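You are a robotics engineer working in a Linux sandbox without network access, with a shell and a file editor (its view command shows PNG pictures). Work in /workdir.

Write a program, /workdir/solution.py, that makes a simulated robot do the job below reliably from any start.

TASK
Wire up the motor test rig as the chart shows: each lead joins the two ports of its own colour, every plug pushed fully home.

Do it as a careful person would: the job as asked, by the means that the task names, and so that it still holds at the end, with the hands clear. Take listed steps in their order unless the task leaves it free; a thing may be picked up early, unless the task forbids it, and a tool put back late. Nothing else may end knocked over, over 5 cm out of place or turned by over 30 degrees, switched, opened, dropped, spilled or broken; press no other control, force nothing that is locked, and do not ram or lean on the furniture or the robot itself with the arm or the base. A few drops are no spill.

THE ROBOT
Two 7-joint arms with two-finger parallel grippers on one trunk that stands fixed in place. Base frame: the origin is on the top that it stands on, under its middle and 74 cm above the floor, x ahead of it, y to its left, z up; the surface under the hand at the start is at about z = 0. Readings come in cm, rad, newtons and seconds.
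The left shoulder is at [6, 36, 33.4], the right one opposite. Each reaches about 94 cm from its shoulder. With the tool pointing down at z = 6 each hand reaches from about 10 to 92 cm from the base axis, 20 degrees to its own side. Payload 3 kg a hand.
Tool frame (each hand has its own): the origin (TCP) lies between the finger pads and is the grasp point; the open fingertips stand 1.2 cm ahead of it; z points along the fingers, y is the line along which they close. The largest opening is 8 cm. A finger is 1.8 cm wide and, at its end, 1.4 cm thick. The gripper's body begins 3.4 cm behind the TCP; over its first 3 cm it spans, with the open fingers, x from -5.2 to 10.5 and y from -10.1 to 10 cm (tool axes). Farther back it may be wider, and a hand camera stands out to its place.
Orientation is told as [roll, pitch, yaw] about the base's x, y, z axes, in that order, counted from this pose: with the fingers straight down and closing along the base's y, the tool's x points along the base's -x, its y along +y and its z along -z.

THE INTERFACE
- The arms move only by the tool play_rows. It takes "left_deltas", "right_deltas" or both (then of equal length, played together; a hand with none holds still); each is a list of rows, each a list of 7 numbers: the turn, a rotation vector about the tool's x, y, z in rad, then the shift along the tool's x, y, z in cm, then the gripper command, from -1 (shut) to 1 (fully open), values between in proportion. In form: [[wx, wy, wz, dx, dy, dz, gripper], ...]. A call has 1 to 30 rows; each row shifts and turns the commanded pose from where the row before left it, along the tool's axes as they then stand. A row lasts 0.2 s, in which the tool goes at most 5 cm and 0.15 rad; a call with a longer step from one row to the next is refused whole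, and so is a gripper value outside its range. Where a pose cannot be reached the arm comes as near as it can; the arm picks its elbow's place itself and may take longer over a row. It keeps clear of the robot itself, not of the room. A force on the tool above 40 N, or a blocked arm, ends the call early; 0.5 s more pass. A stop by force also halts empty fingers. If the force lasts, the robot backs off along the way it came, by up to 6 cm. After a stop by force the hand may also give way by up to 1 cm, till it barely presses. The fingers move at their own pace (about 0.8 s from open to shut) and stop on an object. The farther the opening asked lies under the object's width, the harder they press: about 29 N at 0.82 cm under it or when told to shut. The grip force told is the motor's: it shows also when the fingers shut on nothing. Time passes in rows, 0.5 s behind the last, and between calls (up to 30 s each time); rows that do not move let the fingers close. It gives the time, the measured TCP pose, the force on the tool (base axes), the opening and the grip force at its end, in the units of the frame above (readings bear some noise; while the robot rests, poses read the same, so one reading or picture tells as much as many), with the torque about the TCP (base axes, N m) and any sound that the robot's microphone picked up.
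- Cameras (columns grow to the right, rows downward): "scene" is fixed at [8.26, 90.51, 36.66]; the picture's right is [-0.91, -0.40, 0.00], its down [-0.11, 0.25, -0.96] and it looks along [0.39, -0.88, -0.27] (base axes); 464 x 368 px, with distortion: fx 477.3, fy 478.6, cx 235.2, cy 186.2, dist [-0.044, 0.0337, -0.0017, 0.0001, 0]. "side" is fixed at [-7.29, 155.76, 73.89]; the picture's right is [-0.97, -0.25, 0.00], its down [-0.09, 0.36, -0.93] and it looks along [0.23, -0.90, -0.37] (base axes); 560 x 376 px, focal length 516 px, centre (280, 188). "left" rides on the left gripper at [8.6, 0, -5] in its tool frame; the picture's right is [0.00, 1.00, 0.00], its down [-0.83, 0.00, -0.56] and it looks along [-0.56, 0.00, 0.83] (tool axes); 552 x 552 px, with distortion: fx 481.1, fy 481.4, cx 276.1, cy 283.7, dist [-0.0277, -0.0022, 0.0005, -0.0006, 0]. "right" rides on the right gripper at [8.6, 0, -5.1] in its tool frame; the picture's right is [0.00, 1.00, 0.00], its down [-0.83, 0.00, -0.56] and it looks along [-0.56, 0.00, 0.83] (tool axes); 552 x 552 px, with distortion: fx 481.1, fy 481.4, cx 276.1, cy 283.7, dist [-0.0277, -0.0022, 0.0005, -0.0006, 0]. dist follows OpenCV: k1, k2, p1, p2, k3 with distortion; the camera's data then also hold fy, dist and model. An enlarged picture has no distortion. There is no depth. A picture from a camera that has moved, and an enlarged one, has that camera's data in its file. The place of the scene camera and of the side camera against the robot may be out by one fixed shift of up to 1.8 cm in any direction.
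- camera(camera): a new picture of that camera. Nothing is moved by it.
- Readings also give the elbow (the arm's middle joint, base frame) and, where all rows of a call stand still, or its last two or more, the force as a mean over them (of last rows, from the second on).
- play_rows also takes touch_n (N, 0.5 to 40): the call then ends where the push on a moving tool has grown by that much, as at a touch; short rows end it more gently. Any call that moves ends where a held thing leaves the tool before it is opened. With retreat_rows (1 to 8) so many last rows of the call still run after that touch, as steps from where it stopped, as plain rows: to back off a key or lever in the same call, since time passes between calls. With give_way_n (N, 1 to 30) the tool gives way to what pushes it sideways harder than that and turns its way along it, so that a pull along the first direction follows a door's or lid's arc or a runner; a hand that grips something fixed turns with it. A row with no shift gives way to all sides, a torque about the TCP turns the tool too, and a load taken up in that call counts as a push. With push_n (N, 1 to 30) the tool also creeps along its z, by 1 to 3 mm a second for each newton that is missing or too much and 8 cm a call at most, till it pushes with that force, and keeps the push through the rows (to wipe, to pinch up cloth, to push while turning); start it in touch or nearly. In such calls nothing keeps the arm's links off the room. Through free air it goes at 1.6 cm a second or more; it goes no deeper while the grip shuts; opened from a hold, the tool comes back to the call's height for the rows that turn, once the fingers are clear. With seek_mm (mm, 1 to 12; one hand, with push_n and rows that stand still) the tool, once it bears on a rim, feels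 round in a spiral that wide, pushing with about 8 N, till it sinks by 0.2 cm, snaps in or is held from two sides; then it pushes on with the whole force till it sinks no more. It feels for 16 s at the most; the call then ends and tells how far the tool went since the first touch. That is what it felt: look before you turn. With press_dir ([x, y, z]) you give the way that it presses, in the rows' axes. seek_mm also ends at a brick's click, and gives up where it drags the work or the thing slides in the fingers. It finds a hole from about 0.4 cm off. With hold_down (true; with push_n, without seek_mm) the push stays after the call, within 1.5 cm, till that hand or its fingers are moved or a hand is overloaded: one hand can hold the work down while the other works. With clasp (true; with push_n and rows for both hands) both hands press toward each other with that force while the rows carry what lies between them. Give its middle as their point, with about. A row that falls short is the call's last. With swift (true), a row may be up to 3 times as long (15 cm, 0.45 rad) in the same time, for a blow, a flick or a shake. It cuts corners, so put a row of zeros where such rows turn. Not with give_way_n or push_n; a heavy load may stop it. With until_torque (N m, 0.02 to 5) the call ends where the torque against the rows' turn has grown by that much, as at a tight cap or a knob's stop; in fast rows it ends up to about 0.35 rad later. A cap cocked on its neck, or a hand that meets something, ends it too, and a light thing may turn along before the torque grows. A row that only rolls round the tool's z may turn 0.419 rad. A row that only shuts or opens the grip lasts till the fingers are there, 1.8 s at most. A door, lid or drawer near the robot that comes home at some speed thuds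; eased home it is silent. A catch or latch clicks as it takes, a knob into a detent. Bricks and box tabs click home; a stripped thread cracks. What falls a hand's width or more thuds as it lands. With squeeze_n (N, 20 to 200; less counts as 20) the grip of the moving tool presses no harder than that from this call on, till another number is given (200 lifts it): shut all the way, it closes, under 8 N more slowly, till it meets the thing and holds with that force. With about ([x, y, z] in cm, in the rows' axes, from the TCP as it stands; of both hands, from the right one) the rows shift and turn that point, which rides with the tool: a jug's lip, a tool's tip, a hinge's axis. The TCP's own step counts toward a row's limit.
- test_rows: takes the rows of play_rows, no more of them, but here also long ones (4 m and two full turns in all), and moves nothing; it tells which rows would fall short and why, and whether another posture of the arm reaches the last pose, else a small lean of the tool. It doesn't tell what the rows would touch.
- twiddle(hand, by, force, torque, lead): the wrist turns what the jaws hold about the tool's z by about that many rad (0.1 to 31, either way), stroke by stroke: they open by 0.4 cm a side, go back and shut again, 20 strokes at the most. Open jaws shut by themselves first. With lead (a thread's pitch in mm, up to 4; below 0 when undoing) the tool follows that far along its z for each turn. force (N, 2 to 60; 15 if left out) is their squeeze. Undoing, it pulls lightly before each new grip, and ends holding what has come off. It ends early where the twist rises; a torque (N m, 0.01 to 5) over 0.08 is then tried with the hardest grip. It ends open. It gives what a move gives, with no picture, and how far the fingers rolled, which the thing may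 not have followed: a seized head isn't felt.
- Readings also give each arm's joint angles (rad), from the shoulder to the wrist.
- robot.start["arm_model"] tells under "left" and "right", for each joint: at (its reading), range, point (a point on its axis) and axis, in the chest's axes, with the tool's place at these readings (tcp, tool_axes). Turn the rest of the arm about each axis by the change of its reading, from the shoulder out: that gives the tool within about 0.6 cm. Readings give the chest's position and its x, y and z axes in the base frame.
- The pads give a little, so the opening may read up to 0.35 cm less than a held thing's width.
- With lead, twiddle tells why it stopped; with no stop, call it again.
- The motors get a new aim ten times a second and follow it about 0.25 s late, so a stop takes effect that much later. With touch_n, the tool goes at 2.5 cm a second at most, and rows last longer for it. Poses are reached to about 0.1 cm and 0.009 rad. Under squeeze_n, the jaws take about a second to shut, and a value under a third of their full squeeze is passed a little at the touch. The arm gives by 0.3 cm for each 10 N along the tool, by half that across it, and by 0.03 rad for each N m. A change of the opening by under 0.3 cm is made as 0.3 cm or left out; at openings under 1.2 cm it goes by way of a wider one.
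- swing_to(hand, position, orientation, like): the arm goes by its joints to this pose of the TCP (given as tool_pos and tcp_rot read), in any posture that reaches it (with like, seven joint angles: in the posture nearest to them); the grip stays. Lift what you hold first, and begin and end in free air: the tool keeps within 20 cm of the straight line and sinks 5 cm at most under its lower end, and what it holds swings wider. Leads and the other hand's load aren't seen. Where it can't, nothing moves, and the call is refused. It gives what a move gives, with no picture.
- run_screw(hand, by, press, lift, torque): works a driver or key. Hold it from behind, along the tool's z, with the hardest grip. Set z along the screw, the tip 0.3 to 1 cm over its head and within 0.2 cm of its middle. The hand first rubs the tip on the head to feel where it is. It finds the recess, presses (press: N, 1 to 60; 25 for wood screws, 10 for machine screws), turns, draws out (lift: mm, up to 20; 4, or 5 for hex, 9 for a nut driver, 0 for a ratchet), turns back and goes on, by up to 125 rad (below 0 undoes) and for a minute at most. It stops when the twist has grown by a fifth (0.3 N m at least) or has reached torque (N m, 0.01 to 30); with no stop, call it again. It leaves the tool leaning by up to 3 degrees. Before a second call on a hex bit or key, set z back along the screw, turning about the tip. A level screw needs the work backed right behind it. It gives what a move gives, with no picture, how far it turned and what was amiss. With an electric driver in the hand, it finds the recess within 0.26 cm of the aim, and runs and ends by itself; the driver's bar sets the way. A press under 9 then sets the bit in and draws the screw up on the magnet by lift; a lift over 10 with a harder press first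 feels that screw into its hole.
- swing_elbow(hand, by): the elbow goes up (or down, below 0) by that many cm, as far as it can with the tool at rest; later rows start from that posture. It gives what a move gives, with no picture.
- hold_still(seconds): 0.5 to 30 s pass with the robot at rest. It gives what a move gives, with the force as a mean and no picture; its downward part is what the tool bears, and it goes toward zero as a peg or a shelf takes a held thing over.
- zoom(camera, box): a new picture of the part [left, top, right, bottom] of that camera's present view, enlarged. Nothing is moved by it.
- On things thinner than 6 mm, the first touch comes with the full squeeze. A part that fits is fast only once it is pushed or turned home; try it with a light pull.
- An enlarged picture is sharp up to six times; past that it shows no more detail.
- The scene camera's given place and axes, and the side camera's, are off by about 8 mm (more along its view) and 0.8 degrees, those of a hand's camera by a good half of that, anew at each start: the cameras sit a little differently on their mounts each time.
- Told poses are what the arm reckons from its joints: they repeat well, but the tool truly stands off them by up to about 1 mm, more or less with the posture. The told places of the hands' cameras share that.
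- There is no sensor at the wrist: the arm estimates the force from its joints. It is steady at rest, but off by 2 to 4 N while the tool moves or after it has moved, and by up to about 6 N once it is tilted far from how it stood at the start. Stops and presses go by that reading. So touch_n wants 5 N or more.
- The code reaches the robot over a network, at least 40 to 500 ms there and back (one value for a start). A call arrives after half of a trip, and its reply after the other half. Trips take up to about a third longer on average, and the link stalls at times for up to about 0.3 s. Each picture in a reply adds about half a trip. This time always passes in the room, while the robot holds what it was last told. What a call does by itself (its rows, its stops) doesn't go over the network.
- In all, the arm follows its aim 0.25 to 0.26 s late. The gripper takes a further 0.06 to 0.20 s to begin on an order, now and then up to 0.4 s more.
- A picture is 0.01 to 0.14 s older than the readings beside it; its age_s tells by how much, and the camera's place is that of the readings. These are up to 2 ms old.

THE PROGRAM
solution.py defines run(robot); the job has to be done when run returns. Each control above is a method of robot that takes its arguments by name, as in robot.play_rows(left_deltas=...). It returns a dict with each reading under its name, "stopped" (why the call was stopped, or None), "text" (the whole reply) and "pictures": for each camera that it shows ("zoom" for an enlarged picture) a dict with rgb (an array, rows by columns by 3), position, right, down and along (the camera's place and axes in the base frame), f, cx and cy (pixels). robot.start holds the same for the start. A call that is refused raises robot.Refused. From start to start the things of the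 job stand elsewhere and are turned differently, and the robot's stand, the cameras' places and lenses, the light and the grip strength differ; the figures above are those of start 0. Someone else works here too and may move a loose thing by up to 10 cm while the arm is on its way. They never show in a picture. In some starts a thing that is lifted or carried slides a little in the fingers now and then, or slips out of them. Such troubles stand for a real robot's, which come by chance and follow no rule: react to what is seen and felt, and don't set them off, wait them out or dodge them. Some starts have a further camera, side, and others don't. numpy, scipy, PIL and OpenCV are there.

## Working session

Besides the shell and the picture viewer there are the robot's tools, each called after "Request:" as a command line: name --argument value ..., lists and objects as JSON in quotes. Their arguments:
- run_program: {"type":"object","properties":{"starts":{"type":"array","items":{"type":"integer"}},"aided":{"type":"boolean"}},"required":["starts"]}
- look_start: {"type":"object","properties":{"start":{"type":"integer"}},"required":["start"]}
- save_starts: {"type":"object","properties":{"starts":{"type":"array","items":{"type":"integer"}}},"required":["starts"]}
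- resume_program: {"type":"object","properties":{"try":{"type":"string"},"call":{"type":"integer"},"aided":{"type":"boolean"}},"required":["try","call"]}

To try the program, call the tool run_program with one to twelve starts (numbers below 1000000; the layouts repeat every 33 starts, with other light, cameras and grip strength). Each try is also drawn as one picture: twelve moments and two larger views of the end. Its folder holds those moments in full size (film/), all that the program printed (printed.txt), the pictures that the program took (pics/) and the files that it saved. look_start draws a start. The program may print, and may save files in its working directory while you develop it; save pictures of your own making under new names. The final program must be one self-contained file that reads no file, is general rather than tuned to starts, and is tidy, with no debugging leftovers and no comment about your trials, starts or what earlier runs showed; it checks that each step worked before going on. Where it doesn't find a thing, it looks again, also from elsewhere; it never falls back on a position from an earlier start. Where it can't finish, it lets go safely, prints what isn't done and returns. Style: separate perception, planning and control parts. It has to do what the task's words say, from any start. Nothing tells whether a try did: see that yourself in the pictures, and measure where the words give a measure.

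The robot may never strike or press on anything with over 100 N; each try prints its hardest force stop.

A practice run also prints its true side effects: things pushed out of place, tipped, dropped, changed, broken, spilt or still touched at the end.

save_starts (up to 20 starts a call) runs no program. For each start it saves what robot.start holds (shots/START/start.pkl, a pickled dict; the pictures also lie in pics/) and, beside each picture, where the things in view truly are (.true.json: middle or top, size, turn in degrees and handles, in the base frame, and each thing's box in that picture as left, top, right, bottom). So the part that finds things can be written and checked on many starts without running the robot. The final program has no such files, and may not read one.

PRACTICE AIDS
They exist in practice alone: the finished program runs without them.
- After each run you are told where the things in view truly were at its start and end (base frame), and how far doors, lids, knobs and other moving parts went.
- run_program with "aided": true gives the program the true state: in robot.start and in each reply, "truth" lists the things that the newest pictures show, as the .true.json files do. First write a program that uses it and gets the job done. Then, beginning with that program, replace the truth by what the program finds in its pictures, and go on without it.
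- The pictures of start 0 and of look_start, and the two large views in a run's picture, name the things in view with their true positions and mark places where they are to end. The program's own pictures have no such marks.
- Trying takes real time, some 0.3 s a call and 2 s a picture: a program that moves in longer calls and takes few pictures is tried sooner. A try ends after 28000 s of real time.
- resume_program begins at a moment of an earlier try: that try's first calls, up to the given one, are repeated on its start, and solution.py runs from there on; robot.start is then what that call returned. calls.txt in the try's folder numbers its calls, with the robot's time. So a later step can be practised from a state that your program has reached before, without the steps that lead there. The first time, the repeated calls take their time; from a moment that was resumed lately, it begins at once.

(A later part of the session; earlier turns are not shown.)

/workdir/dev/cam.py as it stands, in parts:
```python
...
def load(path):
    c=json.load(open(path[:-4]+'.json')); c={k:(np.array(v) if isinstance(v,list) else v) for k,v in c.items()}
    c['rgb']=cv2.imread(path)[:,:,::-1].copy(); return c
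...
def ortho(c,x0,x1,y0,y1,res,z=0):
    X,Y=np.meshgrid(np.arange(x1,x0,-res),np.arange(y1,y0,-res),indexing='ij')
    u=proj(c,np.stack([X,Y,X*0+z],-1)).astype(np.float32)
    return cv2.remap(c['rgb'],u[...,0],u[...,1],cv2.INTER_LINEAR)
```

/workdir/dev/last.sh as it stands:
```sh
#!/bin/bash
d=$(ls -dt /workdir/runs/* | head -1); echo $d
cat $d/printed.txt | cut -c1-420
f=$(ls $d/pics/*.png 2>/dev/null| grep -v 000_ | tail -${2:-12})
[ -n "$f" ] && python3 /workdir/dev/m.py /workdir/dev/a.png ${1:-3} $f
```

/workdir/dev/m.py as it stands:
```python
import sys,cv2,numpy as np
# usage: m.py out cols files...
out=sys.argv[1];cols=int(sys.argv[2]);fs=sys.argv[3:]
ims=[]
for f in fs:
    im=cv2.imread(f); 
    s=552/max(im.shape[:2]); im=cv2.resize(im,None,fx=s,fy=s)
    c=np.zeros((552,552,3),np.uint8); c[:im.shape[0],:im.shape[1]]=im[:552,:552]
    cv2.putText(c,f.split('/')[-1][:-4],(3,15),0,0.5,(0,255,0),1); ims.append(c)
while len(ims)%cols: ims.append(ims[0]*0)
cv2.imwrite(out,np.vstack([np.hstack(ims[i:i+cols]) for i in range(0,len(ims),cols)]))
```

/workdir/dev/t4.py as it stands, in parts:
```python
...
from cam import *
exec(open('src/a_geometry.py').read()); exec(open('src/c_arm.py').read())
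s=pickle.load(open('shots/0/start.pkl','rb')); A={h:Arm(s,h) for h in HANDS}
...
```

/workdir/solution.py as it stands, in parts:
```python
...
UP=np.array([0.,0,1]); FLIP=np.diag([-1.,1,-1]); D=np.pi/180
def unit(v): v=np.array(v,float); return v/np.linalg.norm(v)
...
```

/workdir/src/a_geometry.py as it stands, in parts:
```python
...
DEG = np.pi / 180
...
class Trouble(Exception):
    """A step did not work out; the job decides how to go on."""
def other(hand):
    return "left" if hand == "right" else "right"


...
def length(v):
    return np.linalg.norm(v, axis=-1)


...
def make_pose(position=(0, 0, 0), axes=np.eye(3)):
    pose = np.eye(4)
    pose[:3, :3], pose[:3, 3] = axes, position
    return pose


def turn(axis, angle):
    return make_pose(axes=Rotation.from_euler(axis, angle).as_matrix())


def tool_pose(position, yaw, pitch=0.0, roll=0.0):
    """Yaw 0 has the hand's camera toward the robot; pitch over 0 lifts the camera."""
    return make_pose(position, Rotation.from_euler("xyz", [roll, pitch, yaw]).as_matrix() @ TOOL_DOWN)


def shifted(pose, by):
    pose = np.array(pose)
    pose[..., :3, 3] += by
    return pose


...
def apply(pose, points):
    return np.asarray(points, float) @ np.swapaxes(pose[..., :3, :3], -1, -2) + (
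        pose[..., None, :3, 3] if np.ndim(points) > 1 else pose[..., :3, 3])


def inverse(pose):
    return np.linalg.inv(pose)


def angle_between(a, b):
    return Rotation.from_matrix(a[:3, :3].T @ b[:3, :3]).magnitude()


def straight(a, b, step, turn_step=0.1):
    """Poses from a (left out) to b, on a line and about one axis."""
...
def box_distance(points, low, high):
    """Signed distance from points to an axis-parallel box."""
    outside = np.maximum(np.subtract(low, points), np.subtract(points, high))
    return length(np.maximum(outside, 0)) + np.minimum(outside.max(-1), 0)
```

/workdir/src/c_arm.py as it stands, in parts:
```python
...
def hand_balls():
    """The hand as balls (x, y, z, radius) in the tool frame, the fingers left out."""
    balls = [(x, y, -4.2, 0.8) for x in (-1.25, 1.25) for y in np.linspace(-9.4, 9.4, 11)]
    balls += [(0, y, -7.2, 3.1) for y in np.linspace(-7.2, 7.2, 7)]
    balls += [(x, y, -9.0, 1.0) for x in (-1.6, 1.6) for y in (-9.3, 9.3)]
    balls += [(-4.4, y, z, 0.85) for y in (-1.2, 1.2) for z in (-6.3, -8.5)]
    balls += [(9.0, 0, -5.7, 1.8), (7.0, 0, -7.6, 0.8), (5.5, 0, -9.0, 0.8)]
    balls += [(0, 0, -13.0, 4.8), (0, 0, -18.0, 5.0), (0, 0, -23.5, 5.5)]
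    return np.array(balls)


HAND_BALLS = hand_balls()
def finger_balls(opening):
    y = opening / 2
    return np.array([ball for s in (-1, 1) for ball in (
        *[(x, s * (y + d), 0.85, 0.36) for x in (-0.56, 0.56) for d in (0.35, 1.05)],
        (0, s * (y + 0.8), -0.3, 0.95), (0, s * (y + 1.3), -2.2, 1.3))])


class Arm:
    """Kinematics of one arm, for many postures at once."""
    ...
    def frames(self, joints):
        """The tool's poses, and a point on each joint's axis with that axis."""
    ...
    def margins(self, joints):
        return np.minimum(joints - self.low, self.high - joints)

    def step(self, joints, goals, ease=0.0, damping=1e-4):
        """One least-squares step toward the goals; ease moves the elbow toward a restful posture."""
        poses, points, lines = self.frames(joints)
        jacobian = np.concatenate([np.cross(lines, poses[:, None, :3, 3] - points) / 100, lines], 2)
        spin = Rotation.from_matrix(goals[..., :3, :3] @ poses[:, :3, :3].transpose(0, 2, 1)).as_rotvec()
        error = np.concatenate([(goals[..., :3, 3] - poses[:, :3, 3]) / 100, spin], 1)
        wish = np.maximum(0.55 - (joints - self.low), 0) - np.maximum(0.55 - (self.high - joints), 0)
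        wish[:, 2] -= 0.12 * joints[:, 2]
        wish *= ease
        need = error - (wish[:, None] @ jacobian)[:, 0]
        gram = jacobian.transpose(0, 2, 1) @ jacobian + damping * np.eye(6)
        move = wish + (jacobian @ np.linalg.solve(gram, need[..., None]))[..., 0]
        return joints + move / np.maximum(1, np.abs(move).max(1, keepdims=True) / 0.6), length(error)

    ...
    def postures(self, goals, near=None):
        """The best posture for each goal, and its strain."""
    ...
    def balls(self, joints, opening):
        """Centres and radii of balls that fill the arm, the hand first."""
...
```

View /workdir/dev/a.png

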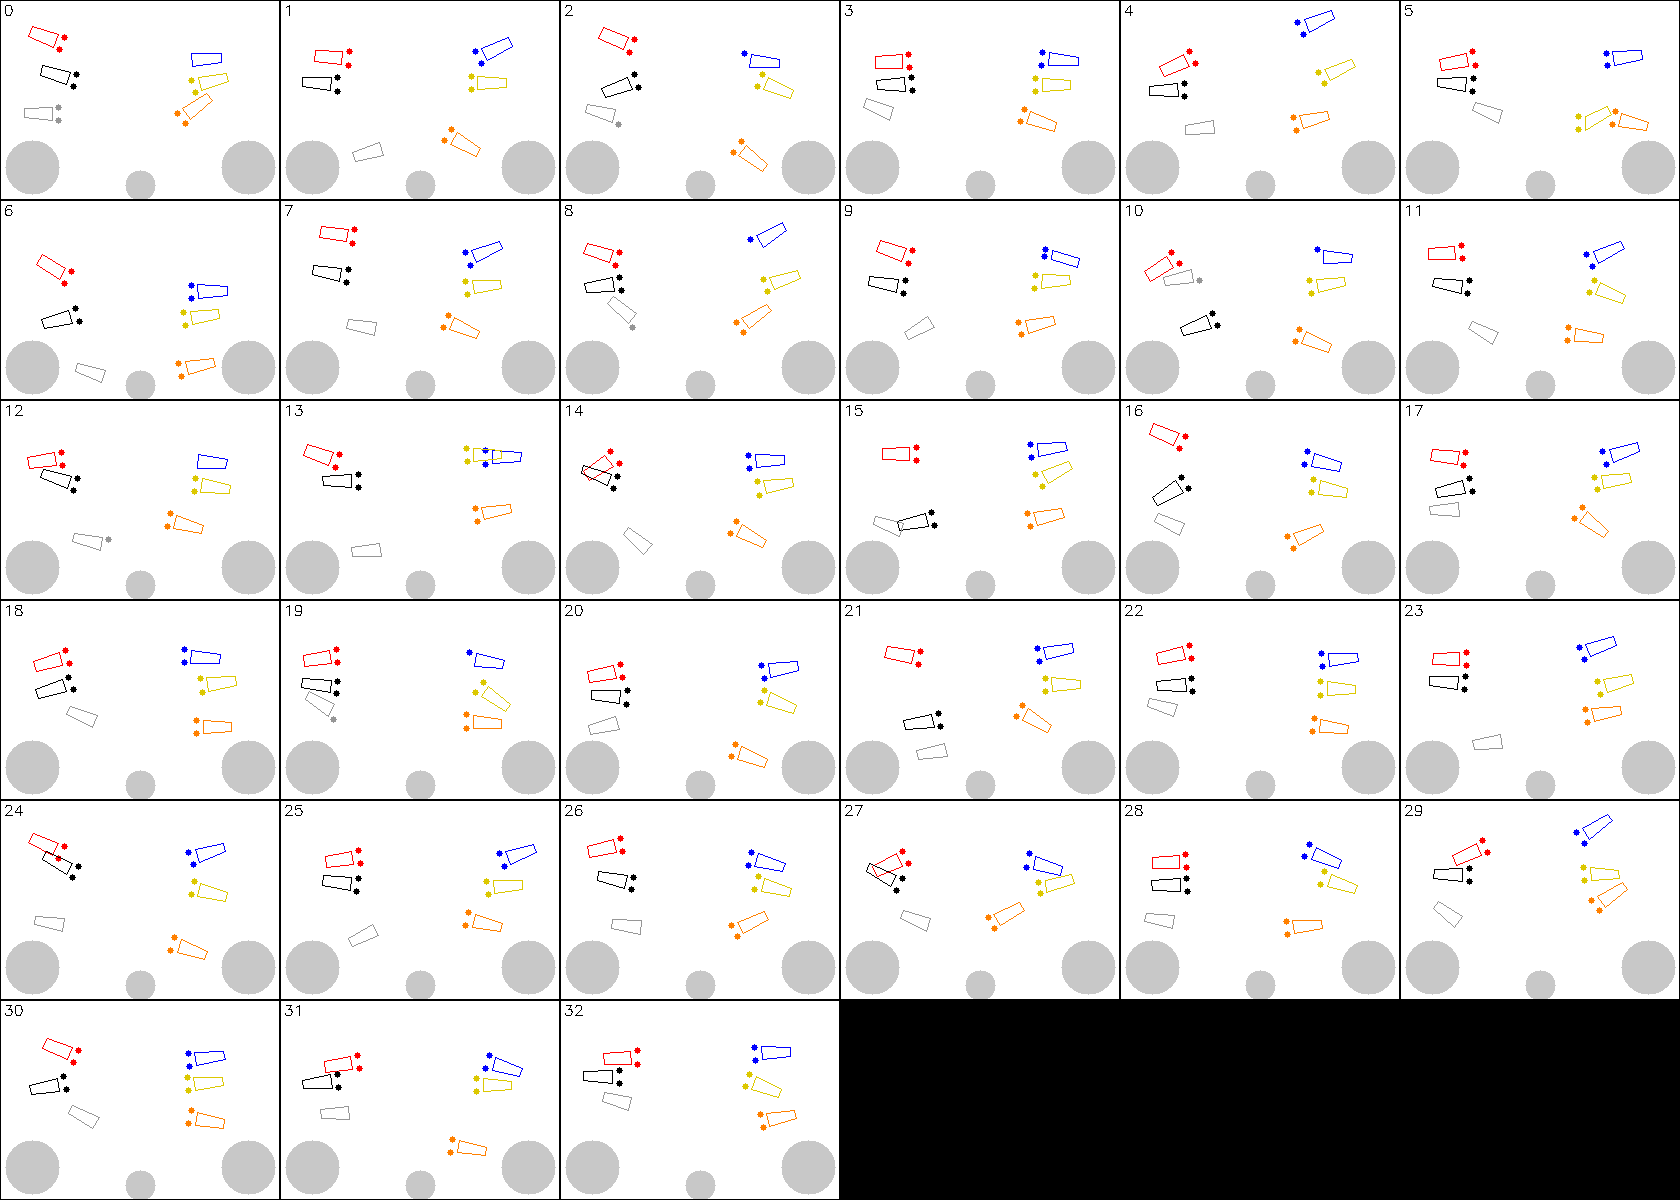

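```bash
cd /workdir && python3 - <<'E'
s=open('src/c_arm.py').read()
s=s.replace("    balls += [(0, 0, -13.0, 4.8), (0, 0, -18.0, 5.0), (0, 0, -23.5, 5.5)]","    balls += [(0, 6.5, -13.5, 2.8), (0, 0, -13.0, 4.8), (0, 0, -18.0, 5.0), (0, 0, -23.5, 5.5)]")
open('src/c_arm.py','w').write(s)
E
cat > dev/t5.py <<'E'
exec(open('src/a_geometry.py').read()); exec(open('src/c_arm.py').read())
np.set_printoptions(precision=1,suppress=True,linewidth=200)
def hold(phi,depth,z=0): return make_pose((0,0,z))@turn('y',phi)@make_pose((0,0,depth))
azs=[0,20,40,60,90,120,150,180]
print('az',azs)
for fp in (-110,-100,-90,-80,-70,70,80,90,100,110):
  for fq in (0,10,20,30):
    out=[]
    for az in azs:
        Q=hold(fp*DEG,0.27,0.8)@turn('z',az*DEG)@inverse(hold(fq*DEG,3.9))
        A=np.vstack([finger_balls(0.3),HAND_BALLS]);B=np.vstack([finger_balls(2.4),HAND_BALLS])
        d=length(A[:,None,:3]-apply(Q,B[:,:3]))-A[:,None,3]-B[:,3]
        nf=len(finger_balls(1)); f=d[:nf,:nf].min(); d[:nf,:nf]=99
        out.append('%5.1f/%3.1f'%(d.min(),f))
    print(fp,fq,*out)
E
python3 dev/t5.py; python3 - <<'E'
import pickle,numpy as np
for n,r,c in pickle.load(open('/workdir/runs/007_start0/cal.pkl','rb')): print(n,r[n+'_tool_pos'],np.degrees(r[n+'_tcp_rot']).round(),np.round(c['position'],1))
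E
```

```text
az [0, 20, 40, 60, 90, 120, 150, 180]
-110 0   3.5/1.6   3.3/1.6   3.4/1.6   1.1/1.7  -0.6/1.9   1.1/1.7   2.0/1.6  -0.5/1.6
-110 10   4.4/1.5   3.9/1.5   3.5/1.5   1.9/1.7  -0.8/1.9   0.4/1.8   1.6/1.5  -2.0/1.5
-110 20   4.4/1.4   3.9/1.4   3.6/1.5   2.6/1.6  -0.8/1.8  -0.4/1.8   1.6/1.5  -2.3/1.4
-110 30   4.5/1.4   3.9/1.4   3.7/1.5   3.3/1.7  -0.6/1.8  -1.1/1.7   0.8/1.5  -2.1/1.4
-100 0   1.7/1.6   1.4/1.5   1.9/1.6   0.2/1.7  -1.7/1.7   0.2/1.7   1.2/1.6  -1.7/1.6
-100 10   3.0/1.5   2.7/1.5   2.9/1.5   0.9/1.6  -1.9/1.7  -0.8/1.7   1.4/1.5  -1.7/1.5
-100 20   3.9/1.4   3.3/1.4   3.0/1.5   1.7/1.5  -2.0/1.6  -1.8/1.6   0.3/1.5  -1.6/1.4
-100 30   3.9/1.4   3.3/1.4   3.0/1.5   2.4/1.5  -1.5/1.7  -2.7/1.5  -0.9/1.5  -2.2/1.4
-90 0  -0.1/1.6  -0.5/1.5   0.4/1.3  -1.1/1.3  -2.9/1.4  -1.1/1.3   1.1/1.5  -1.1/1.6
-90 10   1.2/1.5   0.8/1.5   1.2/1.4  -0.0/1.3  -2.7/1.3  -2.1/1.2  -0.1/1.4  -1.0/1.5
-90 20   2.5/1.4   2.1/1.4   2.0/1.4   1.0/1.2  -2.0/1.3  -3.1/1.2  -1.3/1.3  -1.9/1.4
-90 30   3.4/1.4   2.7/1.4   2.4/1.3   1.8/1.2  -1.1/1.4  -3.7/1.2  -2.5/1.3  -1.9/1.4
-80 0  -1.4/1.4  -2.2/1.2  -1.0/0.8  -2.3/0.8  -4.1/0.9  -2.3/0.8  -0.6/1.0  -0.4/1.4
-80 10  -0.6/1.5  -1.1/1.2  -0.6/0.9  -1.1/0.8  -3.5/0.9  -3.4/0.8  -1.9/1.0  -1.3/1.4
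-80 20   0.6/1.4   0.2/1.2   0.1/1.0   0.0/0.7  -2.4/0.9  -4.2/0.7  -3.1/1.0  -2.5/1.3
-80 30   1.9/1.4   1.5/1.2   1.2/1.0   1.1/0.7  -1.3/0.9  -3.6/0.7  -4.3/1.1  -3.7/1.4
-70 0  -1.9/1.2  -1.9/0.7  -2.5/0.3  -3.4/0.4  -4.3/0.4  -3.4/0.4  -2.1/0.5  -1.9/1.2
-70 10  -1.4/1.2  -2.2/0.7  -1.5/0.4  -2.1/0.3  -3.5/0.4  -4.6/0.3  -3.3/0.5  -3.1/1.2
-70 20  -1.0/1.2  -1.7/0.7  -1.7/0.5  -1.1/0.2  -2.3/0.4  -3.9/0.2  -4.0/0.6  -4.3/1.2
-70 30   0.1/1.2  -0.4/0.8  -0.7/0.5  -0.9/0.2  -1.2/0.5  -3.0/0.2  -3.4/0.7  -4.2/1.2
70 0  -0.5/1.2   0.4/0.7   0.7/0.3  -0.2/0.4  -1.1/0.4  -0.2/0.4   1.3/0.5   1.8/1.2
70 10  -2.3/1.2  -0.8/0.8  -0.0/0.3  -0.7/0.3  -0.8/0.4   0.2/0.3   1.4/0.5   2.4/1.2
70 20  -3.8/1.2  -1.7/0.8  -1.7/0.4  -1.0/0.2  -0.7/0.4   0.6/0.2   1.3/0.6   2.3/1.2
70 30  -4.2/1.2  -1.9/1.0  -3.4/0.4  -1.6/0.2  -1.0/0.5   0.1/0.2   1.2/0.7   2.2/1.2
80 0   1.0/1.4   1.2/1.2   1.8/0.8   0.8/0.8   0.4/0.9   0.8/0.8   2.0/1.0   3.0/1.4
80 10  -0.1/1.4   0.3/1.2   1.3/0.8   0.4/0.8   0.3/0.9   1.3/0.8   1.9/1.0   2.9/1.5
80 20  -1.9/1.3  -0.3/1.2  -0.4/0.8  -0.3/0.7   0.4/0.9   1.4/0.7   1.9/1.1   2.9/1.4
80 30  -3.2/1.4  -1.3/1.2  -2.2/0.9  -0.9/0.7   0.5/0.9   1.4/0.7   1.9/1.2   2.8/1.4
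90 0   2.4/1.6   2.7/1.5   2.4/1.3   2.1/1.3   1.8/1.4   2.1/1.3   2.6/1.5   3.5/1.6
90 10   0.9/1.5   1.3/1.4   2.4/1.3   1.6/1.2   1.6/1.3   2.0/1.3   2.5/1.5   3.5/1.5
90 20  -0.4/1.4   0.2/1.4   1.0/1.3   1.2/1.2   1.4/1.3   2.0/1.2   2.5/1.4   3.4/1.4
90 30  -1.5/1.4  -0.2/1.4  -0.8/1.3   0.2/1.2   1.3/1.4   2.1/1.2   2.5/1.4   3.4/1.4
100 0   3.8/1.6   3.4/1.5   2.9/1.6   2.7/1.7   2.6/1.7   2.7/1.7   3.1/1.6   4.0/1.6
100 10   2.5/1.5   2.6/1.5   3.0/1.6   2.7/1.7   2.6/1.7   2.7/1.6   3.1/1.5   4.0/1.5
100 20   0.8/1.4   1.3/1.4   2.4/1.5   2.4/1.6   2.5/1.6   2.7/1.5   3.1/1.4   3.9/1.4
100 30  -0.7/1.4   0.1/1.4   0.6/1.5   1.1/1.5   2.4/1.7   2.8/1.5   3.1/1.4   3.9/1.4
110 0   4.5/1.6   3.9/1.6   3.5/1.6   3.3/1.7   3.3/1.9   3.3/1.7   3.7/1.6   4.5/1.6
110 10   3.7/1.5   3.8/1.5   3.5/1.6   3.3/1.8   3.2/1.9   3.3/1.7   3.7/1.5   4.4/1.5
110 20   2.3/1.4   2.4/1.5   3.6/1.6   3.3/1.8   3.1/1.8   3.4/1.6   3.7/1.4   4.4/1.4
110 30   0.7/1.4   1.2/1.4   1.9/1.5   2.0/1.7   3.1/1.8   3.4/1.7   3.8/1.4   4.5/1.4
left [39.36, 3.97, 27.1] [ 0. 34.  0.] [35.   3.9 36. ]
left [29.99, 3.96, 21.99] [-0.  6. -0.] [21.9  3.9 27.9]
left [29.92, 11.41, 21.6] [ -5.  -4. -44.] [23.8 17.9 26. ]
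left [35.05, 11.32, 21.11] [ -0.  -1. -90.] [35.  19.9 25.9]
left [34.94, -0.29, 20.99] [  0.  34. -90.] [34.8  4.  29.9]
left [31.96, 0.95, 21.11] [   0.   34. -135.] [35.  4. 30.]
left [35.43, 0.16, 22.69] [11. 17. 30.] [30.  -4.2 29.9]
left [39.26, 3.98, 27.06] [-0. 34. -0.] [34.9  3.9 36. ]
right [39.46, 3.94, 27.14] [ 0. 34.  0.] [35.1  4.  36.1]
right [29.97, 4.07, 21.95] [-0.  6. -0.] [21.9  4.1 27.8]
right [30.02, -3.43, 21.52] [ 5. -3. 45.] [ 24. -10.  26.]
right [34.98, -3.37, 21.21] [ 0. -1. 90.] [ 35.  -12.   26.1]
right [35.05, 8.37, 21.03] [-0. 34. 90.] [35.   4.1 29.9]
right [31.91, 7.04, 21.11] [  0.  34. 135.] [34.9  4.  30. ]
right [33.37, 7.37, 21.74] [-12.  32.  64.] [30.3  3.6 30.4]
right [33.37, 7.37, 21.73] [-12.  32.  64.] [30.3  3.6 30.4]
```

```bash
cd /workdir && git init -q 2>/dev/null; python3 dev/m.py dev/a.png 3 runs/004_start0/pics/01[589]_*.png runs/004_start0/pics/02[27]_zoom.png; python3 - <<'E'
import cv2,numpy as np
ims=[cv2.resize(cv2.imread(f'/workdir/runs/004_start0/pics/{n}_zoom.png'),None,fx=1.05,fy=1.05) for n in ('019','022','027')]
cv2.imwrite('/workdir/dev/a.png',np.hstack(ims))
E
cat runs/004_start0/pics/019_zoom.json; cat runs/004_start0/pics/018_left.json; grep -h -A3 -i "seek\|snap" runs/02*/printed.txt runs/019*/printed.txt | head -30 | cut -c1-400
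```

```text
{"position": [23.98, 27.84, 17.96], "right": [-0.0008, 1.0, -0.0012], "down": [1.0, 0.0007, 0.0063], "along": [0.0063, -0.0012, -1.0], "f": 957.5, "cx": 275.9, "cy": 291.5, "age_s": 0.03}{"position": [23.98, 27.84, 17.96], "right": [-0.0008, 1.0, -0.0012], "down": [1.0, 0.0007, 0.0063], "along": [0.0063, -0.0012, -1.0], "f": 481.1, "cx": 276.1, "cy": 283.7, "fy": 481.4, "dist": [-0.0277, -0.0022, 0.0005, -0.0006, 0], "model": "radial", "age_s": 0.03}
```

View /workdir/dev/a.png

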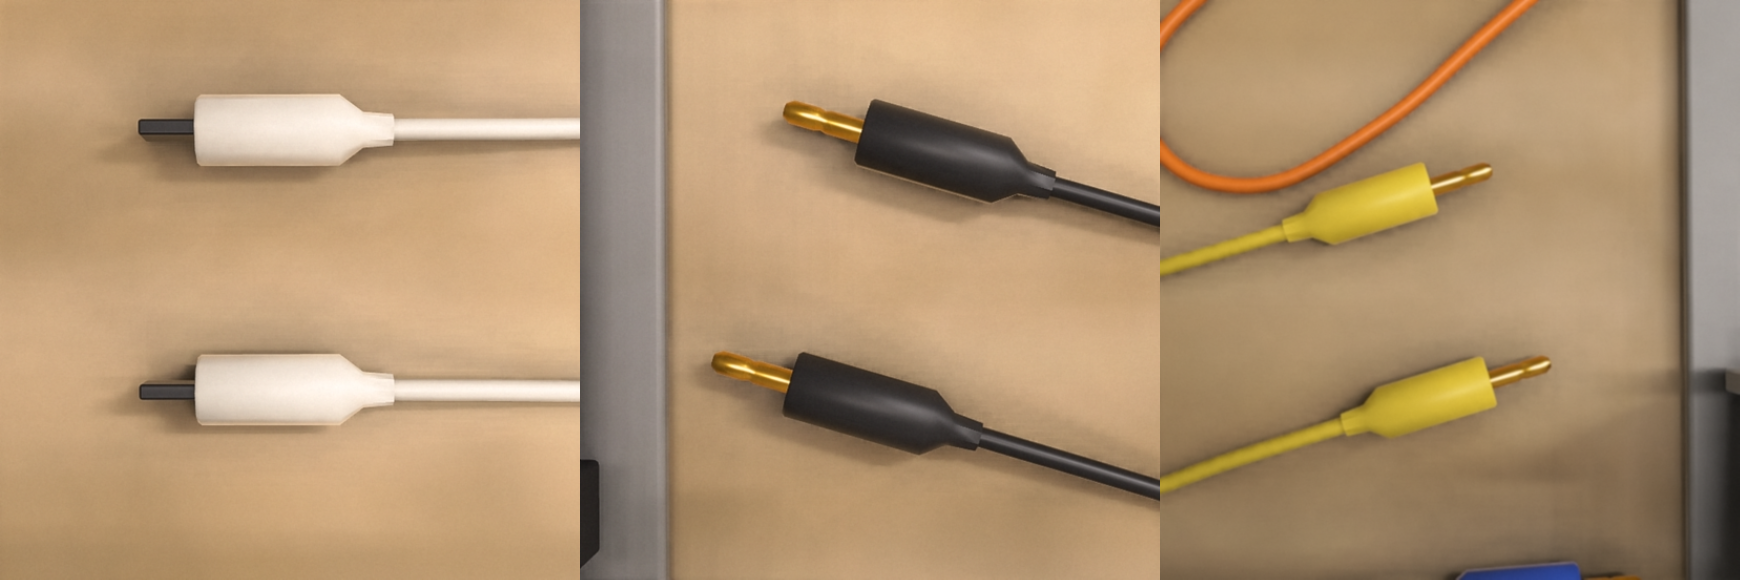

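```bash
cd /workdir && git mv -f src/c_arm.py src/e_arm.py 2>/dev/null || mv src/c_arm.py src/e_arm.py
cat > src/b_things.py <<'E'
# =============================================================================
# The things of the job
# =============================================================================

CABLE_LENGTH = 22.0
DISC_RADIUS = 1.07

# The ports' usual colours and their places on the rig, whose origin lies on the table.
PORTS = [("blue", (2.83, -5.94, 2.65)), ("yellow", (0, -5.94, 2.65)), ("orange", (-2.83, -5.94, 2.65)),
         ("blue", (2.83, 0, 2.65)), ("yellow", (0, 0, 2.65)), ("orange", (-2.83, 0, 2.65)),
         ("black", (2.12, 6.65, 2.65)), ("red", (-1.52, 6.65, 2.65)), ("white", (-4.84, 3.33, 2.65)),
         ("white", (-10.37, 3.02, 2.15)), ("red", (-8.57, 12.87, 2.98)), ("black", (-8.57, 15.28, 2.98))]
PORT_PLACES = np.array([place for _, place in PORTS])

# Low and high corners of the rig's parts.
RIG_PLATE = ((-12.7, -12.2, 0), (5.2, 17.8, 0.5))
RIG_PARTS = [((-4.2, -7.2, 0), (4.2, -4.7, 2.65)),      # motor terminals
             ((-3.0, -11.4, 0), (4.1, -7.2, 4.1)),      # motor
             ((-4.4, -11.9, 0), (-2.7, -7.2, 4.5)),     # motor mount
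             ((-4.3, -1.2, 0), (4.2, 7.9, 2.65)),       # controller
             ((-5.9, 1.5, 0), (-4.2, 5.1, 2.65)),       # its signal socket
             ((-2.4, 1.5, 0), (3.8, 5.2, 3.25)),        # its heat sink
             ((-11.6, 1.8, 0), (-8.9, 6.1, 2.15)),      # receiver
             ((-10.4, 11.6, 0), (3.9, 16.7, 3.1))]      # battery

CHART_WIDTH, CHART_HEIGHT, CHART_DEPTH, CHART_LEAN = 42.0, 26.5, 19.5, 25 * DEG


class PlugShape:
    """A plug's measures back from its tip. Its frame lies at the tip, with z along the pin
    and x along the wide side of a flat blade."""

    def __init__(self, colour):
        self.keyed = colour == "white"
        self.pin, self.radius = (0.92, 0.6) if self.keyed else (1.38, 0.55)
        self.pin_radius = 0.125 if self.keyed else 0.2
        self.shoulder = self.pin + 2.47
        self.neck = self.shoulder + 0.43
        self.end = self.neck + 0.43

    @staticmethod
    def points(poses, *behind):
        return apply(poses, [(0, 0, -s) for s in behind])
E
python3 - <<'E'
s=open('/workdir/src/e_arm.py').read()
s=s.replace('''    def step(self, joints, goals, ease=0.0, damping=1e-4):
        """One least-squares step toward the goals; ease moves the elbow toward a restful posture."""
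        poses, points, lines = self.frames(joints)
        jacobian = np.concatenate([np.cross(lines, poses[:, None, :3, 3] - points) / 100, lines], 2)
''','''    def step(self, joints, goals, ease=0.0, damping=1e-4, turning=1.0):
        """One least-squares step toward the goals; ease moves the elbow toward a restful posture."""
        poses, points, lines = self.frames(joints)
        jacobian = np.concatenate([np.cross(lines, poses[:, None, :3, 3] - points) / 100, turning * lines], 2)
''')
s=s.replace("/ 100, spin], 1)","/ 100, turning * spin], 1)")
open('/workdir/src/e_arm.py','w').write(s)
E
cat > src/f_room.py <<'E'
class Room:
    """What stands around the hands. Distances have each thing's safety margin taken off."""

    def __init__(self):
        self.rig = None
        self.chart = None
        self.seated = []

    def chart_distance(self, points):
        if self.chart is None:
            x, side, z = points[..., 0] - 45, -np.inf, points[..., 2]
        else:
            x, y, z = np.moveaxis(apply(inverse(self.chart), points), -1, 0)
            side = np.abs(y) - CHART_WIDTH / 2
        face = z * np.sin(CHART_LEAN) - x * np.cos(CHART_LEAN)
        outside = np.stack(np.broadcast_arrays(face, side, z - CHART_HEIGHT), -1)
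        return length(np.maximum(outside, 0)) + np.minimum(outside.max(-1), 0) - 1.0

    def rig_distance(self, points):
        if self.rig is None:
            return points[..., 2] - 6
        local = apply(inverse(self.rig), points)
        distances = [box_distance(local, *box) for box in [RIG_PLATE] + RIG_PARTS]
        distances += [box_distance(points, port, port + 3.0 * UP) - 0.6 for port in self.seated]
        return np.min(distances, 0)

    @staticmethod
    def fixed_distance(points):
        """The table, the robot's stand and the bounds of the work space."""
        x, y, z = np.moveaxis(points, -1, 0)
        mirrored = np.stack([x, np.abs(y), z], -1)
        return np.min([z, y + 53, 74 - x,
                       box_distance(points, (-20, -2, 0), (2, 2, 12)) - 4.5,
                       box_distance(points, (-30, 0, 0), (-3, 0, 100)) - 4.5,
                       box_distance(mirrored, (-5, 36, 0), (6, 36, 8)) - 9.0,
                       box_distance(mirrored, (6, 36, 0), (6, 36, 30)) - 8.5,
                       length(mirrored - (6, 36, 33)) - 12.0,
                       box_distance(points, (14, 41, 0), (80, 80, 3.5)),
                       box_distance(points, (14, 52, 0), (80, 80, 14)),
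                       box_distance(points, (47, 41, 0), (80, 80, 27))], 0)

    def distance(self, points):
        return np.min([self.fixed_distance(points), self.chart_distance(points), self.rig_distance(points)], 0)


class Load:
    """A plug in a hand. Its lead either hangs free or ends in a port, the anchor."""

    HANG = 25.0
    TETHER = CABLE_LENGTH - 4.5

    def __init__(self, shape, hold, anchor=None):
        self.shape, self.hold, self.anchor = shape, hold, anchor

    def slack(self, poses):
        """How far the hand may still go before the cable pulls, or before its free end drags."""
        end = self.shape.points(poses @ self.hold, self.shape.end)[..., 0, :]
        if self.anchor is None:
            return end[..., 2] - self.HANG
        return self.TETHER - length(end - self.anchor - 3.3 * UP)


class Router:
    """Checks postures against the room and the other arm, and finds ways between them."""

    ROOMY = 1.5

    def __init__(self, start, room):
        self.arms = {hand: Arm(start, hand) for hand in HANDS}
        self.room = room
        self.random = np.random.default_rng(0)

    def room_clearance(self, hand, joints, opening):
        centres, radii = self.arms[hand].balls(joints, opening)
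        return (self.room.distance(centres) - radii)[:, :-1].min(1)

    def arm_clearance(self, hand, joints, opening, partner_joints, partner_opening):
        own, own_radii = self.arms[hand].balls(joints, opening)
        theirs, their_radii = self.arms[other(hand)].balls(partner_joints, partner_opening)
        squares = (own ** 2).sum(-1)[:, :, None] + (theirs ** 2).sum(-1)[:, None] - 2 * own @ theirs.swapaxes(1, 2)
        return (np.sqrt(np.maximum(squares, 0)) - own_radii[:, None] - their_radii).min((1, 2))

    def route(self, hand, state, goal, load=None):
        """Postures on a free way from the arm's state to the goal posture, or None.

        state gives each hand's (joints, opening)."""
        arm = self.arms[hand]
        (start, opening), (partner, partner_opening) = state[hand], state[other(hand)]

        def measures(joints):
            poses, points, _ = arm.frames(joints)
            return np.array([self.room_clearance(hand, joints, opening) - self.ROOMY,
                             self.arm_clearance(hand, joints, opening, partner[None], partner_opening) - 2.5,
                             10 * (arm.margins(joints).min(1) - 0.12),
                             points[:, 3, 1] * arm.side - 12,
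                             load.slack(poses) if load else np.zeros(len(joints))])

        floor = np.minimum(measures(np.array([start, goal])).min(1) - 0.15, 0)

        def free(joints):
            return (measures(joints).min(1) >= floor).all()

        for attempt in range(120):
            way = self.trial_way(arm, start, goal, min(attempt / 30, 1.0)) if attempt else joint_line(start, goal)
            if free(way[::4]) and free(way):
                return self.corners(arm, way, free)
        return None

    def trial_way(self, arm, start, goal, spread):
        """A way on which the tool keeps to a straight line but for a random bulge."""
        joints = joint_line(start, goal)
        share = np.linspace(0, 1, len(joints))[:, None]
        bulge = np.sin(np.pi * share) ** self.random.uniform(0.6, 1)
        ends = arm.poses(np.array([start, goal]))[:, :3, 3]
        detour = self.random.normal((-3, 3 * arm.side, 5), 7) * spread * self.random.uniform()
        places = ends[0] + share * (ends[1] - ends[0]) + bulge * detour
        inner = (joints + bulge * self.random.normal(0, 0.5 * spread, 7))[1:-1]
        for _ in range(4):
            goals = arm.poses(inner)
            goals[:, :3, 3] = places[1:-1]
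            inner = arm.step(inner, goals, turning=0.15)[0]
        return np.vstack([start, inner, goal])

    @staticmethod
    def corners(arm, way, free):
        """As few postures of the way as keep each swing between them short and free."""
        corners, at = [], 0
        while at < len(way) - 1:
            to = len(way) - 1
            while to > at + 1:
                if np.abs(way[to] - way[at]).max() < 1.3:
                    line = joint_line(way[at], way[to])
                    heights = arm.poses(line)[:, 2, 3]
                    if heights.min() > min(heights[0], heights[-1]) - 3 and free(line):
                        break
                to = at + max(1, (to - at) * 4 // 5)
            corners.append(way[to])
            at = to
        return corners


def joint_line(start, goal):
    return np.linspace(start, goal, int(np.clip(np.abs(goal - start).max() / 0.04, 12, 70)))
E
cat > src/h_control.py <<'E'
# =============================================================================
# Control
# =============================================================================

class Hands:
    """The robot's calls, with its latest readings and the hands' commanded openings."""

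    def __init__(self, robot):
        self.robot = robot
        self.reading = robot.start
        self.opening = {hand: 8.0 for hand in HANDS}

    def pose(self, hand):
        roll, pitch, yaw = self.reading[hand + "_tcp_rot"]
        return tool_pose(self.reading[hand + "_tool_pos"], yaw, pitch, roll)

    def joints(self, hand):
        return np.array(self.reading[hand + "_joint angles"])

    def width(self, hand):
        return self.reading[hand + "_grip_width"]

    def force(self, hand):
        return np.array(self.reading[hand + "_ft_force"])

    def state(self):
        return {hand: (self.joints(hand), self.width(hand)) for hand in HANDS}

    def heard(self, sound):
        return any(line.startswith("heard") and sound in line for line in self.reading["text"].splitlines())

    def play(self, hand, poses, **options):
        """Lead the tool through the poses; tells why it was stopped, if it was."""
        steps = inverse(np.concatenate([self.pose(hand)[None], poses[:-1]])) @ poses
        rows = np.column_stack([Rotation.from_matrix(steps[:, :3, :3]).as_rotvec(), steps[:, :3, 3],
                                np.full(len(steps), self.opening[hand] / 4 - 1)])
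        rows[:, :6] = rows[:, :6].round(6)
        for first in range(0, len(rows), 30):
            self.reading = self.robot.play_rows(**{hand + "_deltas": rows[first:first + 30].tolist()}, **options)
            if self.reading["stopped"]:
                break
        return self.reading["stopped"]

    def slide(self, hand, goal, step=2.5):
        """Go straight to the goal, which has to be reached."""
        stopped = self.play(hand, straight(self.pose(hand), goal, step))
        if stopped or length((self.pose(hand) - goal)[:3, 3]) > 0.6 or angle_between(self.pose(hand), goal) > 0.06:
            raise Trouble(f"the {hand} hand did not get there ({stopped or 'out of reach'})")

    def probe(self, hand, goal, newtons, step=0.07):
        """Creep toward the goal; tells whether the tool met something."""
        return bool(self.play(hand, straight(self.pose(hand), goal, step), touch_n=newtons))

    def stand(self, hand, rows=1, **options):
        return self.play(hand, np.array([self.pose(hand)] * rows), **options)

    def fingers(self, hand, opening):
        self.opening[hand] = opening
        self.stand(hand)

    def swing(self, hand, arm, joints, halvings=3):
        pose = arm.poses(joints[None])[0]
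        try:
            self.reading = self.robot.swing_to(
                hand=hand, position=pose[:3, 3].tolist(), like=joints.tolist(),
                orientation=Rotation.from_matrix(pose[:3, :3] @ TOOL_DOWN).as_euler("xyz").tolist())
        except self.robot.Refused as refusal:
            if not halvings:
                raise Trouble(f"the {hand} arm would not swing ({refusal})")
            self.swing(hand, arm, (self.joints(hand) + joints) / 2, halvings - 1)
            self.swing(hand, arm, joints, halvings - 1)
        if self.reading["stopped"]:
            raise Trouble(f"the {hand} arm was stopped ({self.reading['stopped']})")

    def picture(self, hand):
        return self.robot.camera(camera=hand)["pictures"][hand]

    def enlarged(self, hand, box):
        return self.robot.zoom(camera=hand, box=[int(round(v)) for v in box])["pictures"]["zoom"]
E
cat > dev/build.py <<'E'
import sys,glob
parts=sorted(glob.glob('/workdir/src/*.py'))+sys.argv[1:]
open('/workdir/solution.py','w').write('\n\n\n'.join(open(p).read().strip('\n') for p in parts)+'\n')
E
cat > dev/x_survey.py <<'E'
import pickle,time
CAMERA=make_pose((8.6,0,-5),np.column_stack([(0,1,0),unit((-.83,0,-.56)),unit((-.56,0,.83))]))
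def viewing_pose(target,distance,yaw,pitch):
    pose=tool_pose((0,0,0),yaw,pitch); cam=pose@CAMERA
    return shifted(pose,np.asarray(target)-distance*cam[:3,2]-cam[:3,3])
def run(robot):
    H=Hands(robot); room=Room(); R=Router(robot.start,room); log=[]
    def go(h,pose):
        q,c=R.arms[h].postures(pose[None],H.joints(h))
        if not np.isfinite(c[0]): print('no posture',h,pose[:3,3]); return False
        t=time.time(); way=R.route(h,H.state(),q[0])
        if way is None: print('no way',h,pose[:3,3]); return False
        for j in way: H.swing(h,R.arms[h],j)
        print(h,len(way),H.reading['t'],np.abs(H.joints(h)-q[0]).max().round(3),(H.pose(h)-pose)[:3,3].round(2)); return True
    def look(h,tag):
        r=robot.camera(camera=h); log.append((tag,h,r['pictures'][h],r.get('truth'),H.pose(h)))
    for h in HANDS:
        p=H.pose(h); H.slide(h,shifted(p,UP*max(36-p[2,3],0.1)),4)
    for h in HANDS:
        s=R.arms[h].side
        for x,y in ((40,22),(15,19)):
            if go(h,viewing_pose((x,s*y,0),46,0,34*DEG)): look(h,'over')
        go(h,tool_pose((32,s*34,34),0))
    for h in HANDS:
        s=R.arms[h].side
        if go(h,viewing_pose((35,3,0),40,0,34*DEG)): look(h,'mid')
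        for yaw,pitch in ((0,5),(-50,5),(-95,0),(-95,36),(-140,30)):
            if go(h,viewing_pose((34,4,2.6),27,s*yaw*DEG,pitch*DEG)): look(h,'cal')
        go(h,tool_pose((32,s*34,34),0))
    pickle.dump(log,open('survey.pkl','wb'))
E
python3 dev/build.py dev/x_survey.py
```

```text
(no output)
```

Request:
run_program --starts '[0]' --aided true

```text
start 0: the program crashed; ended at 14 s after 13 calls; force stops 0; side effects: none; picture: runs/021_start0/film.png
truly, at the start (base frame, cm): red lead middle [49.9, 33.1, 0.3]; red plug middle [45.2, 26.7, 0.6], turned 162.0 degrees; red plug middle [49.3, 25.2, 0.6], turned 162.0 degrees; black lead middle [37.0, 29.1, 0.3]; black plug middle [32.7, 22.3, 0.6], turned 165.0 degrees; black plug middle [37.0, 21.1, 0.6], turned 166.0 degrees; blue lead middle [42.1, -22.8, 0.3]; yellow lead middle [35.1, -25.2, 0.3]; yellow plug middle [30.8, -18.5, 0.6], turned -162.0 degrees; yellow plug middle [35.0, -17.2, 0.6], turned -162.0 degrees; orange lead middle [27.0, -19.9, 0.3]; orange plug middle [20.6, -15.2, 0.6], turned -140.0 degrees; orange plug middle [24.0, -12.4, 0.6], turned -140.0 degrees; white lead middle [23.7, 34.5, 0.3]; white plug middle [21.5, 27.1, 0.6], turned -129.0 degrees; white plug middle [25.9, 27.1, 0.6], turned -163.0 degrees
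truly, at the end (base frame, cm): red lead middle [49.9, 33.1, 0.3]; red plug middle [45.2, 26.7, 0.6], turned 162.0 degrees; red plug middle [49.3, 25.2, 0.6], turned 162.0 degrees; black lead middle [37.0, 29.1, 0.3]; black plug middle [32.7, 22.3, 0.6], turned 165.0 degrees; black plug middle [37.0, 21.1, 0.6], turned 166.0 degrees; blue lead middle [42.1, -22.8, 0.3]; blue plug middle [39.4, -15.3, 0.6], turned -174.0 degrees; blue plug middle [43.7, -15.0, 0.6], turned -174.0 degrees; yellow lead middle [35.1, -25.2, 0.3]; yellow plug middle [30.8, -18.5, 0.6], turned -162.0 degrees; yellow plug middle [35.0, -17.2, 0.6], turned -162.0 degrees; orange lead middle [27.0, -19.9, 0.3]; orange plug middle [20.6, -15.2, 0.6], turned -140.0 degrees; orange plug middle [24.0, -12.4, 0.6], turned -140.0 degrees; white lead middle [23.7, 34.5, 0.3]
left 1 3.6 0.043 [-0.02 -0.02 -0.02]
left 1 5.6 0.012 [-0.05  0.03  0.  ]
left 1 7.2 0.016 [ 0.02  0.05 -0.04]
right 1 8.8 0.033 [ 0.02 -0.01  0.01]
right 1 10.9 0.012 [ 0.02  0.   -0.02]
Traceback (most recent call last):
  File "solution.py", line 502, in run
    go(h,tool_pose((32,s*34,34),0))
    ~~^^^^^^^^^^^^^^^^^^^^^^^^^^^^^
  File "solution.py", line 492, in go
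    for j in way: H.swing(h,R.arms[h],j)
                  ~~~~~~~^^^^^^^^^^^^^^^
  File "solution.py", line 471, in swing
    raise Trouble(f"the {hand} arm was stopped ({self.reading['stopped']})")
<run_path>.Trouble: the right arm was stopped (stopped (right hand): the arm was blocked; the commanded pose is now the measured one)
```

```bash
cd /workdir; dev/last.sh 4 16
```

```text
/workdir/runs/021_start0
left 1 3.6 0.043 [-0.02 -0.02 -0.02]
left 1 5.6 0.012 [-0.05  0.03  0.  ]
left 1 7.2 0.016 [ 0.02  0.05 -0.04]
right 1 8.8 0.033 [ 0.02 -0.01  0.01]
right 1 10.9 0.012 [ 0.02  0.   -0.02]
Traceback (most recent call last):
  File "solution.py", line 502, in run
    go(h,tool_pose((32,s*34,34),0))
    ~~^^^^^^^^^^^^^^^^^^^^^^^^^^^^^
  File "solution.py", line 492, in go
    for j in way: H.swing(h,R.arms[h],j)
                  ~~~~~~~^^^^^^^^^^^^^^^
  File "solution.py", line 471, in swing
    raise Trouble(f"the {hand} arm was stopped ({self.reading['stopped']})")
<run_path>.Trouble: the right arm was stopped (stopped (right hand): the arm was blocked; the commanded pose is now the measured one)
```

```bash
cd /workdir && cat runs/021_start0/calls.txt | cut -c1-300; ls runs/021_start0 runs/021_start0/film
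```

```text
1 1.2 s play_rows
2 2.0 s play_rows
3 3.6 s swing_to
4 3.7 s camera
5 5.6 s swing_to
6 5.7 s camera
7 7.2 s swing_to
8 8.8 s swing_to
9 8.9 s camera
10 10.9 s swing_to
11 10.9 s camera
12 12.4 s swing_to
13 14.5 s swing_to
runs/021_start0:
calls.txt
film
film.png
pics
printed.txt
solution.py

runs/021_start0/film:
00_0s.png
01_0s.png
02_6s.png
03_6s.png
04_6s.png
05_6s.png
06_11s.png
07_11s.png
08_11s.png
09_11s.png
10_14s.png
11_14s.png
```

View /workdir/runs/021_start0/film.png

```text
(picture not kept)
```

```bash
cd /workdir && cat > dev/env.py <<'E'
import sys,glob,pickle,json,time
for _p in sorted(glob.glob('/workdir/src/*.py')): exec(compile(open(_p).read(),_p,'exec'))
np.set_printoptions(precision=2,suppress=True,linewidth=170)
def start(k): return pickle.load(open(f'/workdir/shots/{k}/start.pkl','rb'))
def loadpic(path):
    c=json.load(open(path[:-4]+'.json')); c['rgb']=cv2.imread(path)[:,:,::-1].copy(); return c
E
cat > dev/t6.py <<'E'
exec(open('dev/env.py').read()); exec(open('dev/x_survey.py').read())
s=start(0); R=Router(s,Room()); A=R.arms['right']
q=np.array(s['right_joint angles'])
for p in (viewing_pose((40,-22,0),46,0,34*DEG),viewing_pose((15,-19,0),46,0,34*DEG),tool_pose((32,-34,34),0)):
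    q2=A.postures(p[None],q)[0][0]; print(q2,A.frames(q2[None])[1][0,[3,4]]); 
    print(R.route('right',{'right':(q,8),'left':(np.array(s['left_joint angles']),8)},q2)); q=q2
sys.path.insert(0,'dev'); import cam
c=cam.load('runs/021_start0/pics/011_right.png'); d=cam.load('runs/021_start0/pics/009_right.png')
a=np.hstack([cam.ortho(k,-15,80,-60,10,.1) for k in (c,d)])[:,:,::-1].copy()
cv2.imwrite('dev/a.png',a)
E
python3 dev/t6.py
```

```text
[ 0.28 -0.08 -0.02  2.03  0.15  1.76  0.25] [[ 11.52 -34.53  65.58]
 [ 48.84 -24.23  58.96]]
[array([ 0.28, -0.08, -0.02,  2.03,  0.15,  1.76,  0.25])]
[ 0.49 -0.8   0.07  2.65  0.34  1.8   0.52] [[ -9.04 -43.5   61.41]
 [ 24.57 -23.38  58.47]]
[array([ 0.49, -0.8 ,  0.07,  2.65,  0.34,  1.8 ,  0.52])]
[ 0.38 -1.02 -0.26  2.84 -0.23  1.31  0.3 ] [[-14.38 -46.46  56.68]
 [ 23.6  -36.62  54.69]]
[array([ 0.38, -1.02, -0.26,  2.84, -0.23,  1.31,  0.3 ])]Traceback (most recent call last):
  File "/workdir/dev/t6.py", line 8, in <module>
    c=cam.load('runs/021_start0/pics/011_right.png'); d=cam.load('runs/021_start0/pics/009_right.png')
  File "/workdir/dev/cam.py", line 3, in load
    c=json.load(open(path[:-4]+'.json')); c={k:(np.array(v) if isinstance(v,list) else v) for k,v in c.items()}
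                ~~~~^^^^^^^^^^^^^^^^^^^
FileNotFoundError: [Errno 2] No such file or directory: 'runs/021_start0/pics/011_right.json'
```

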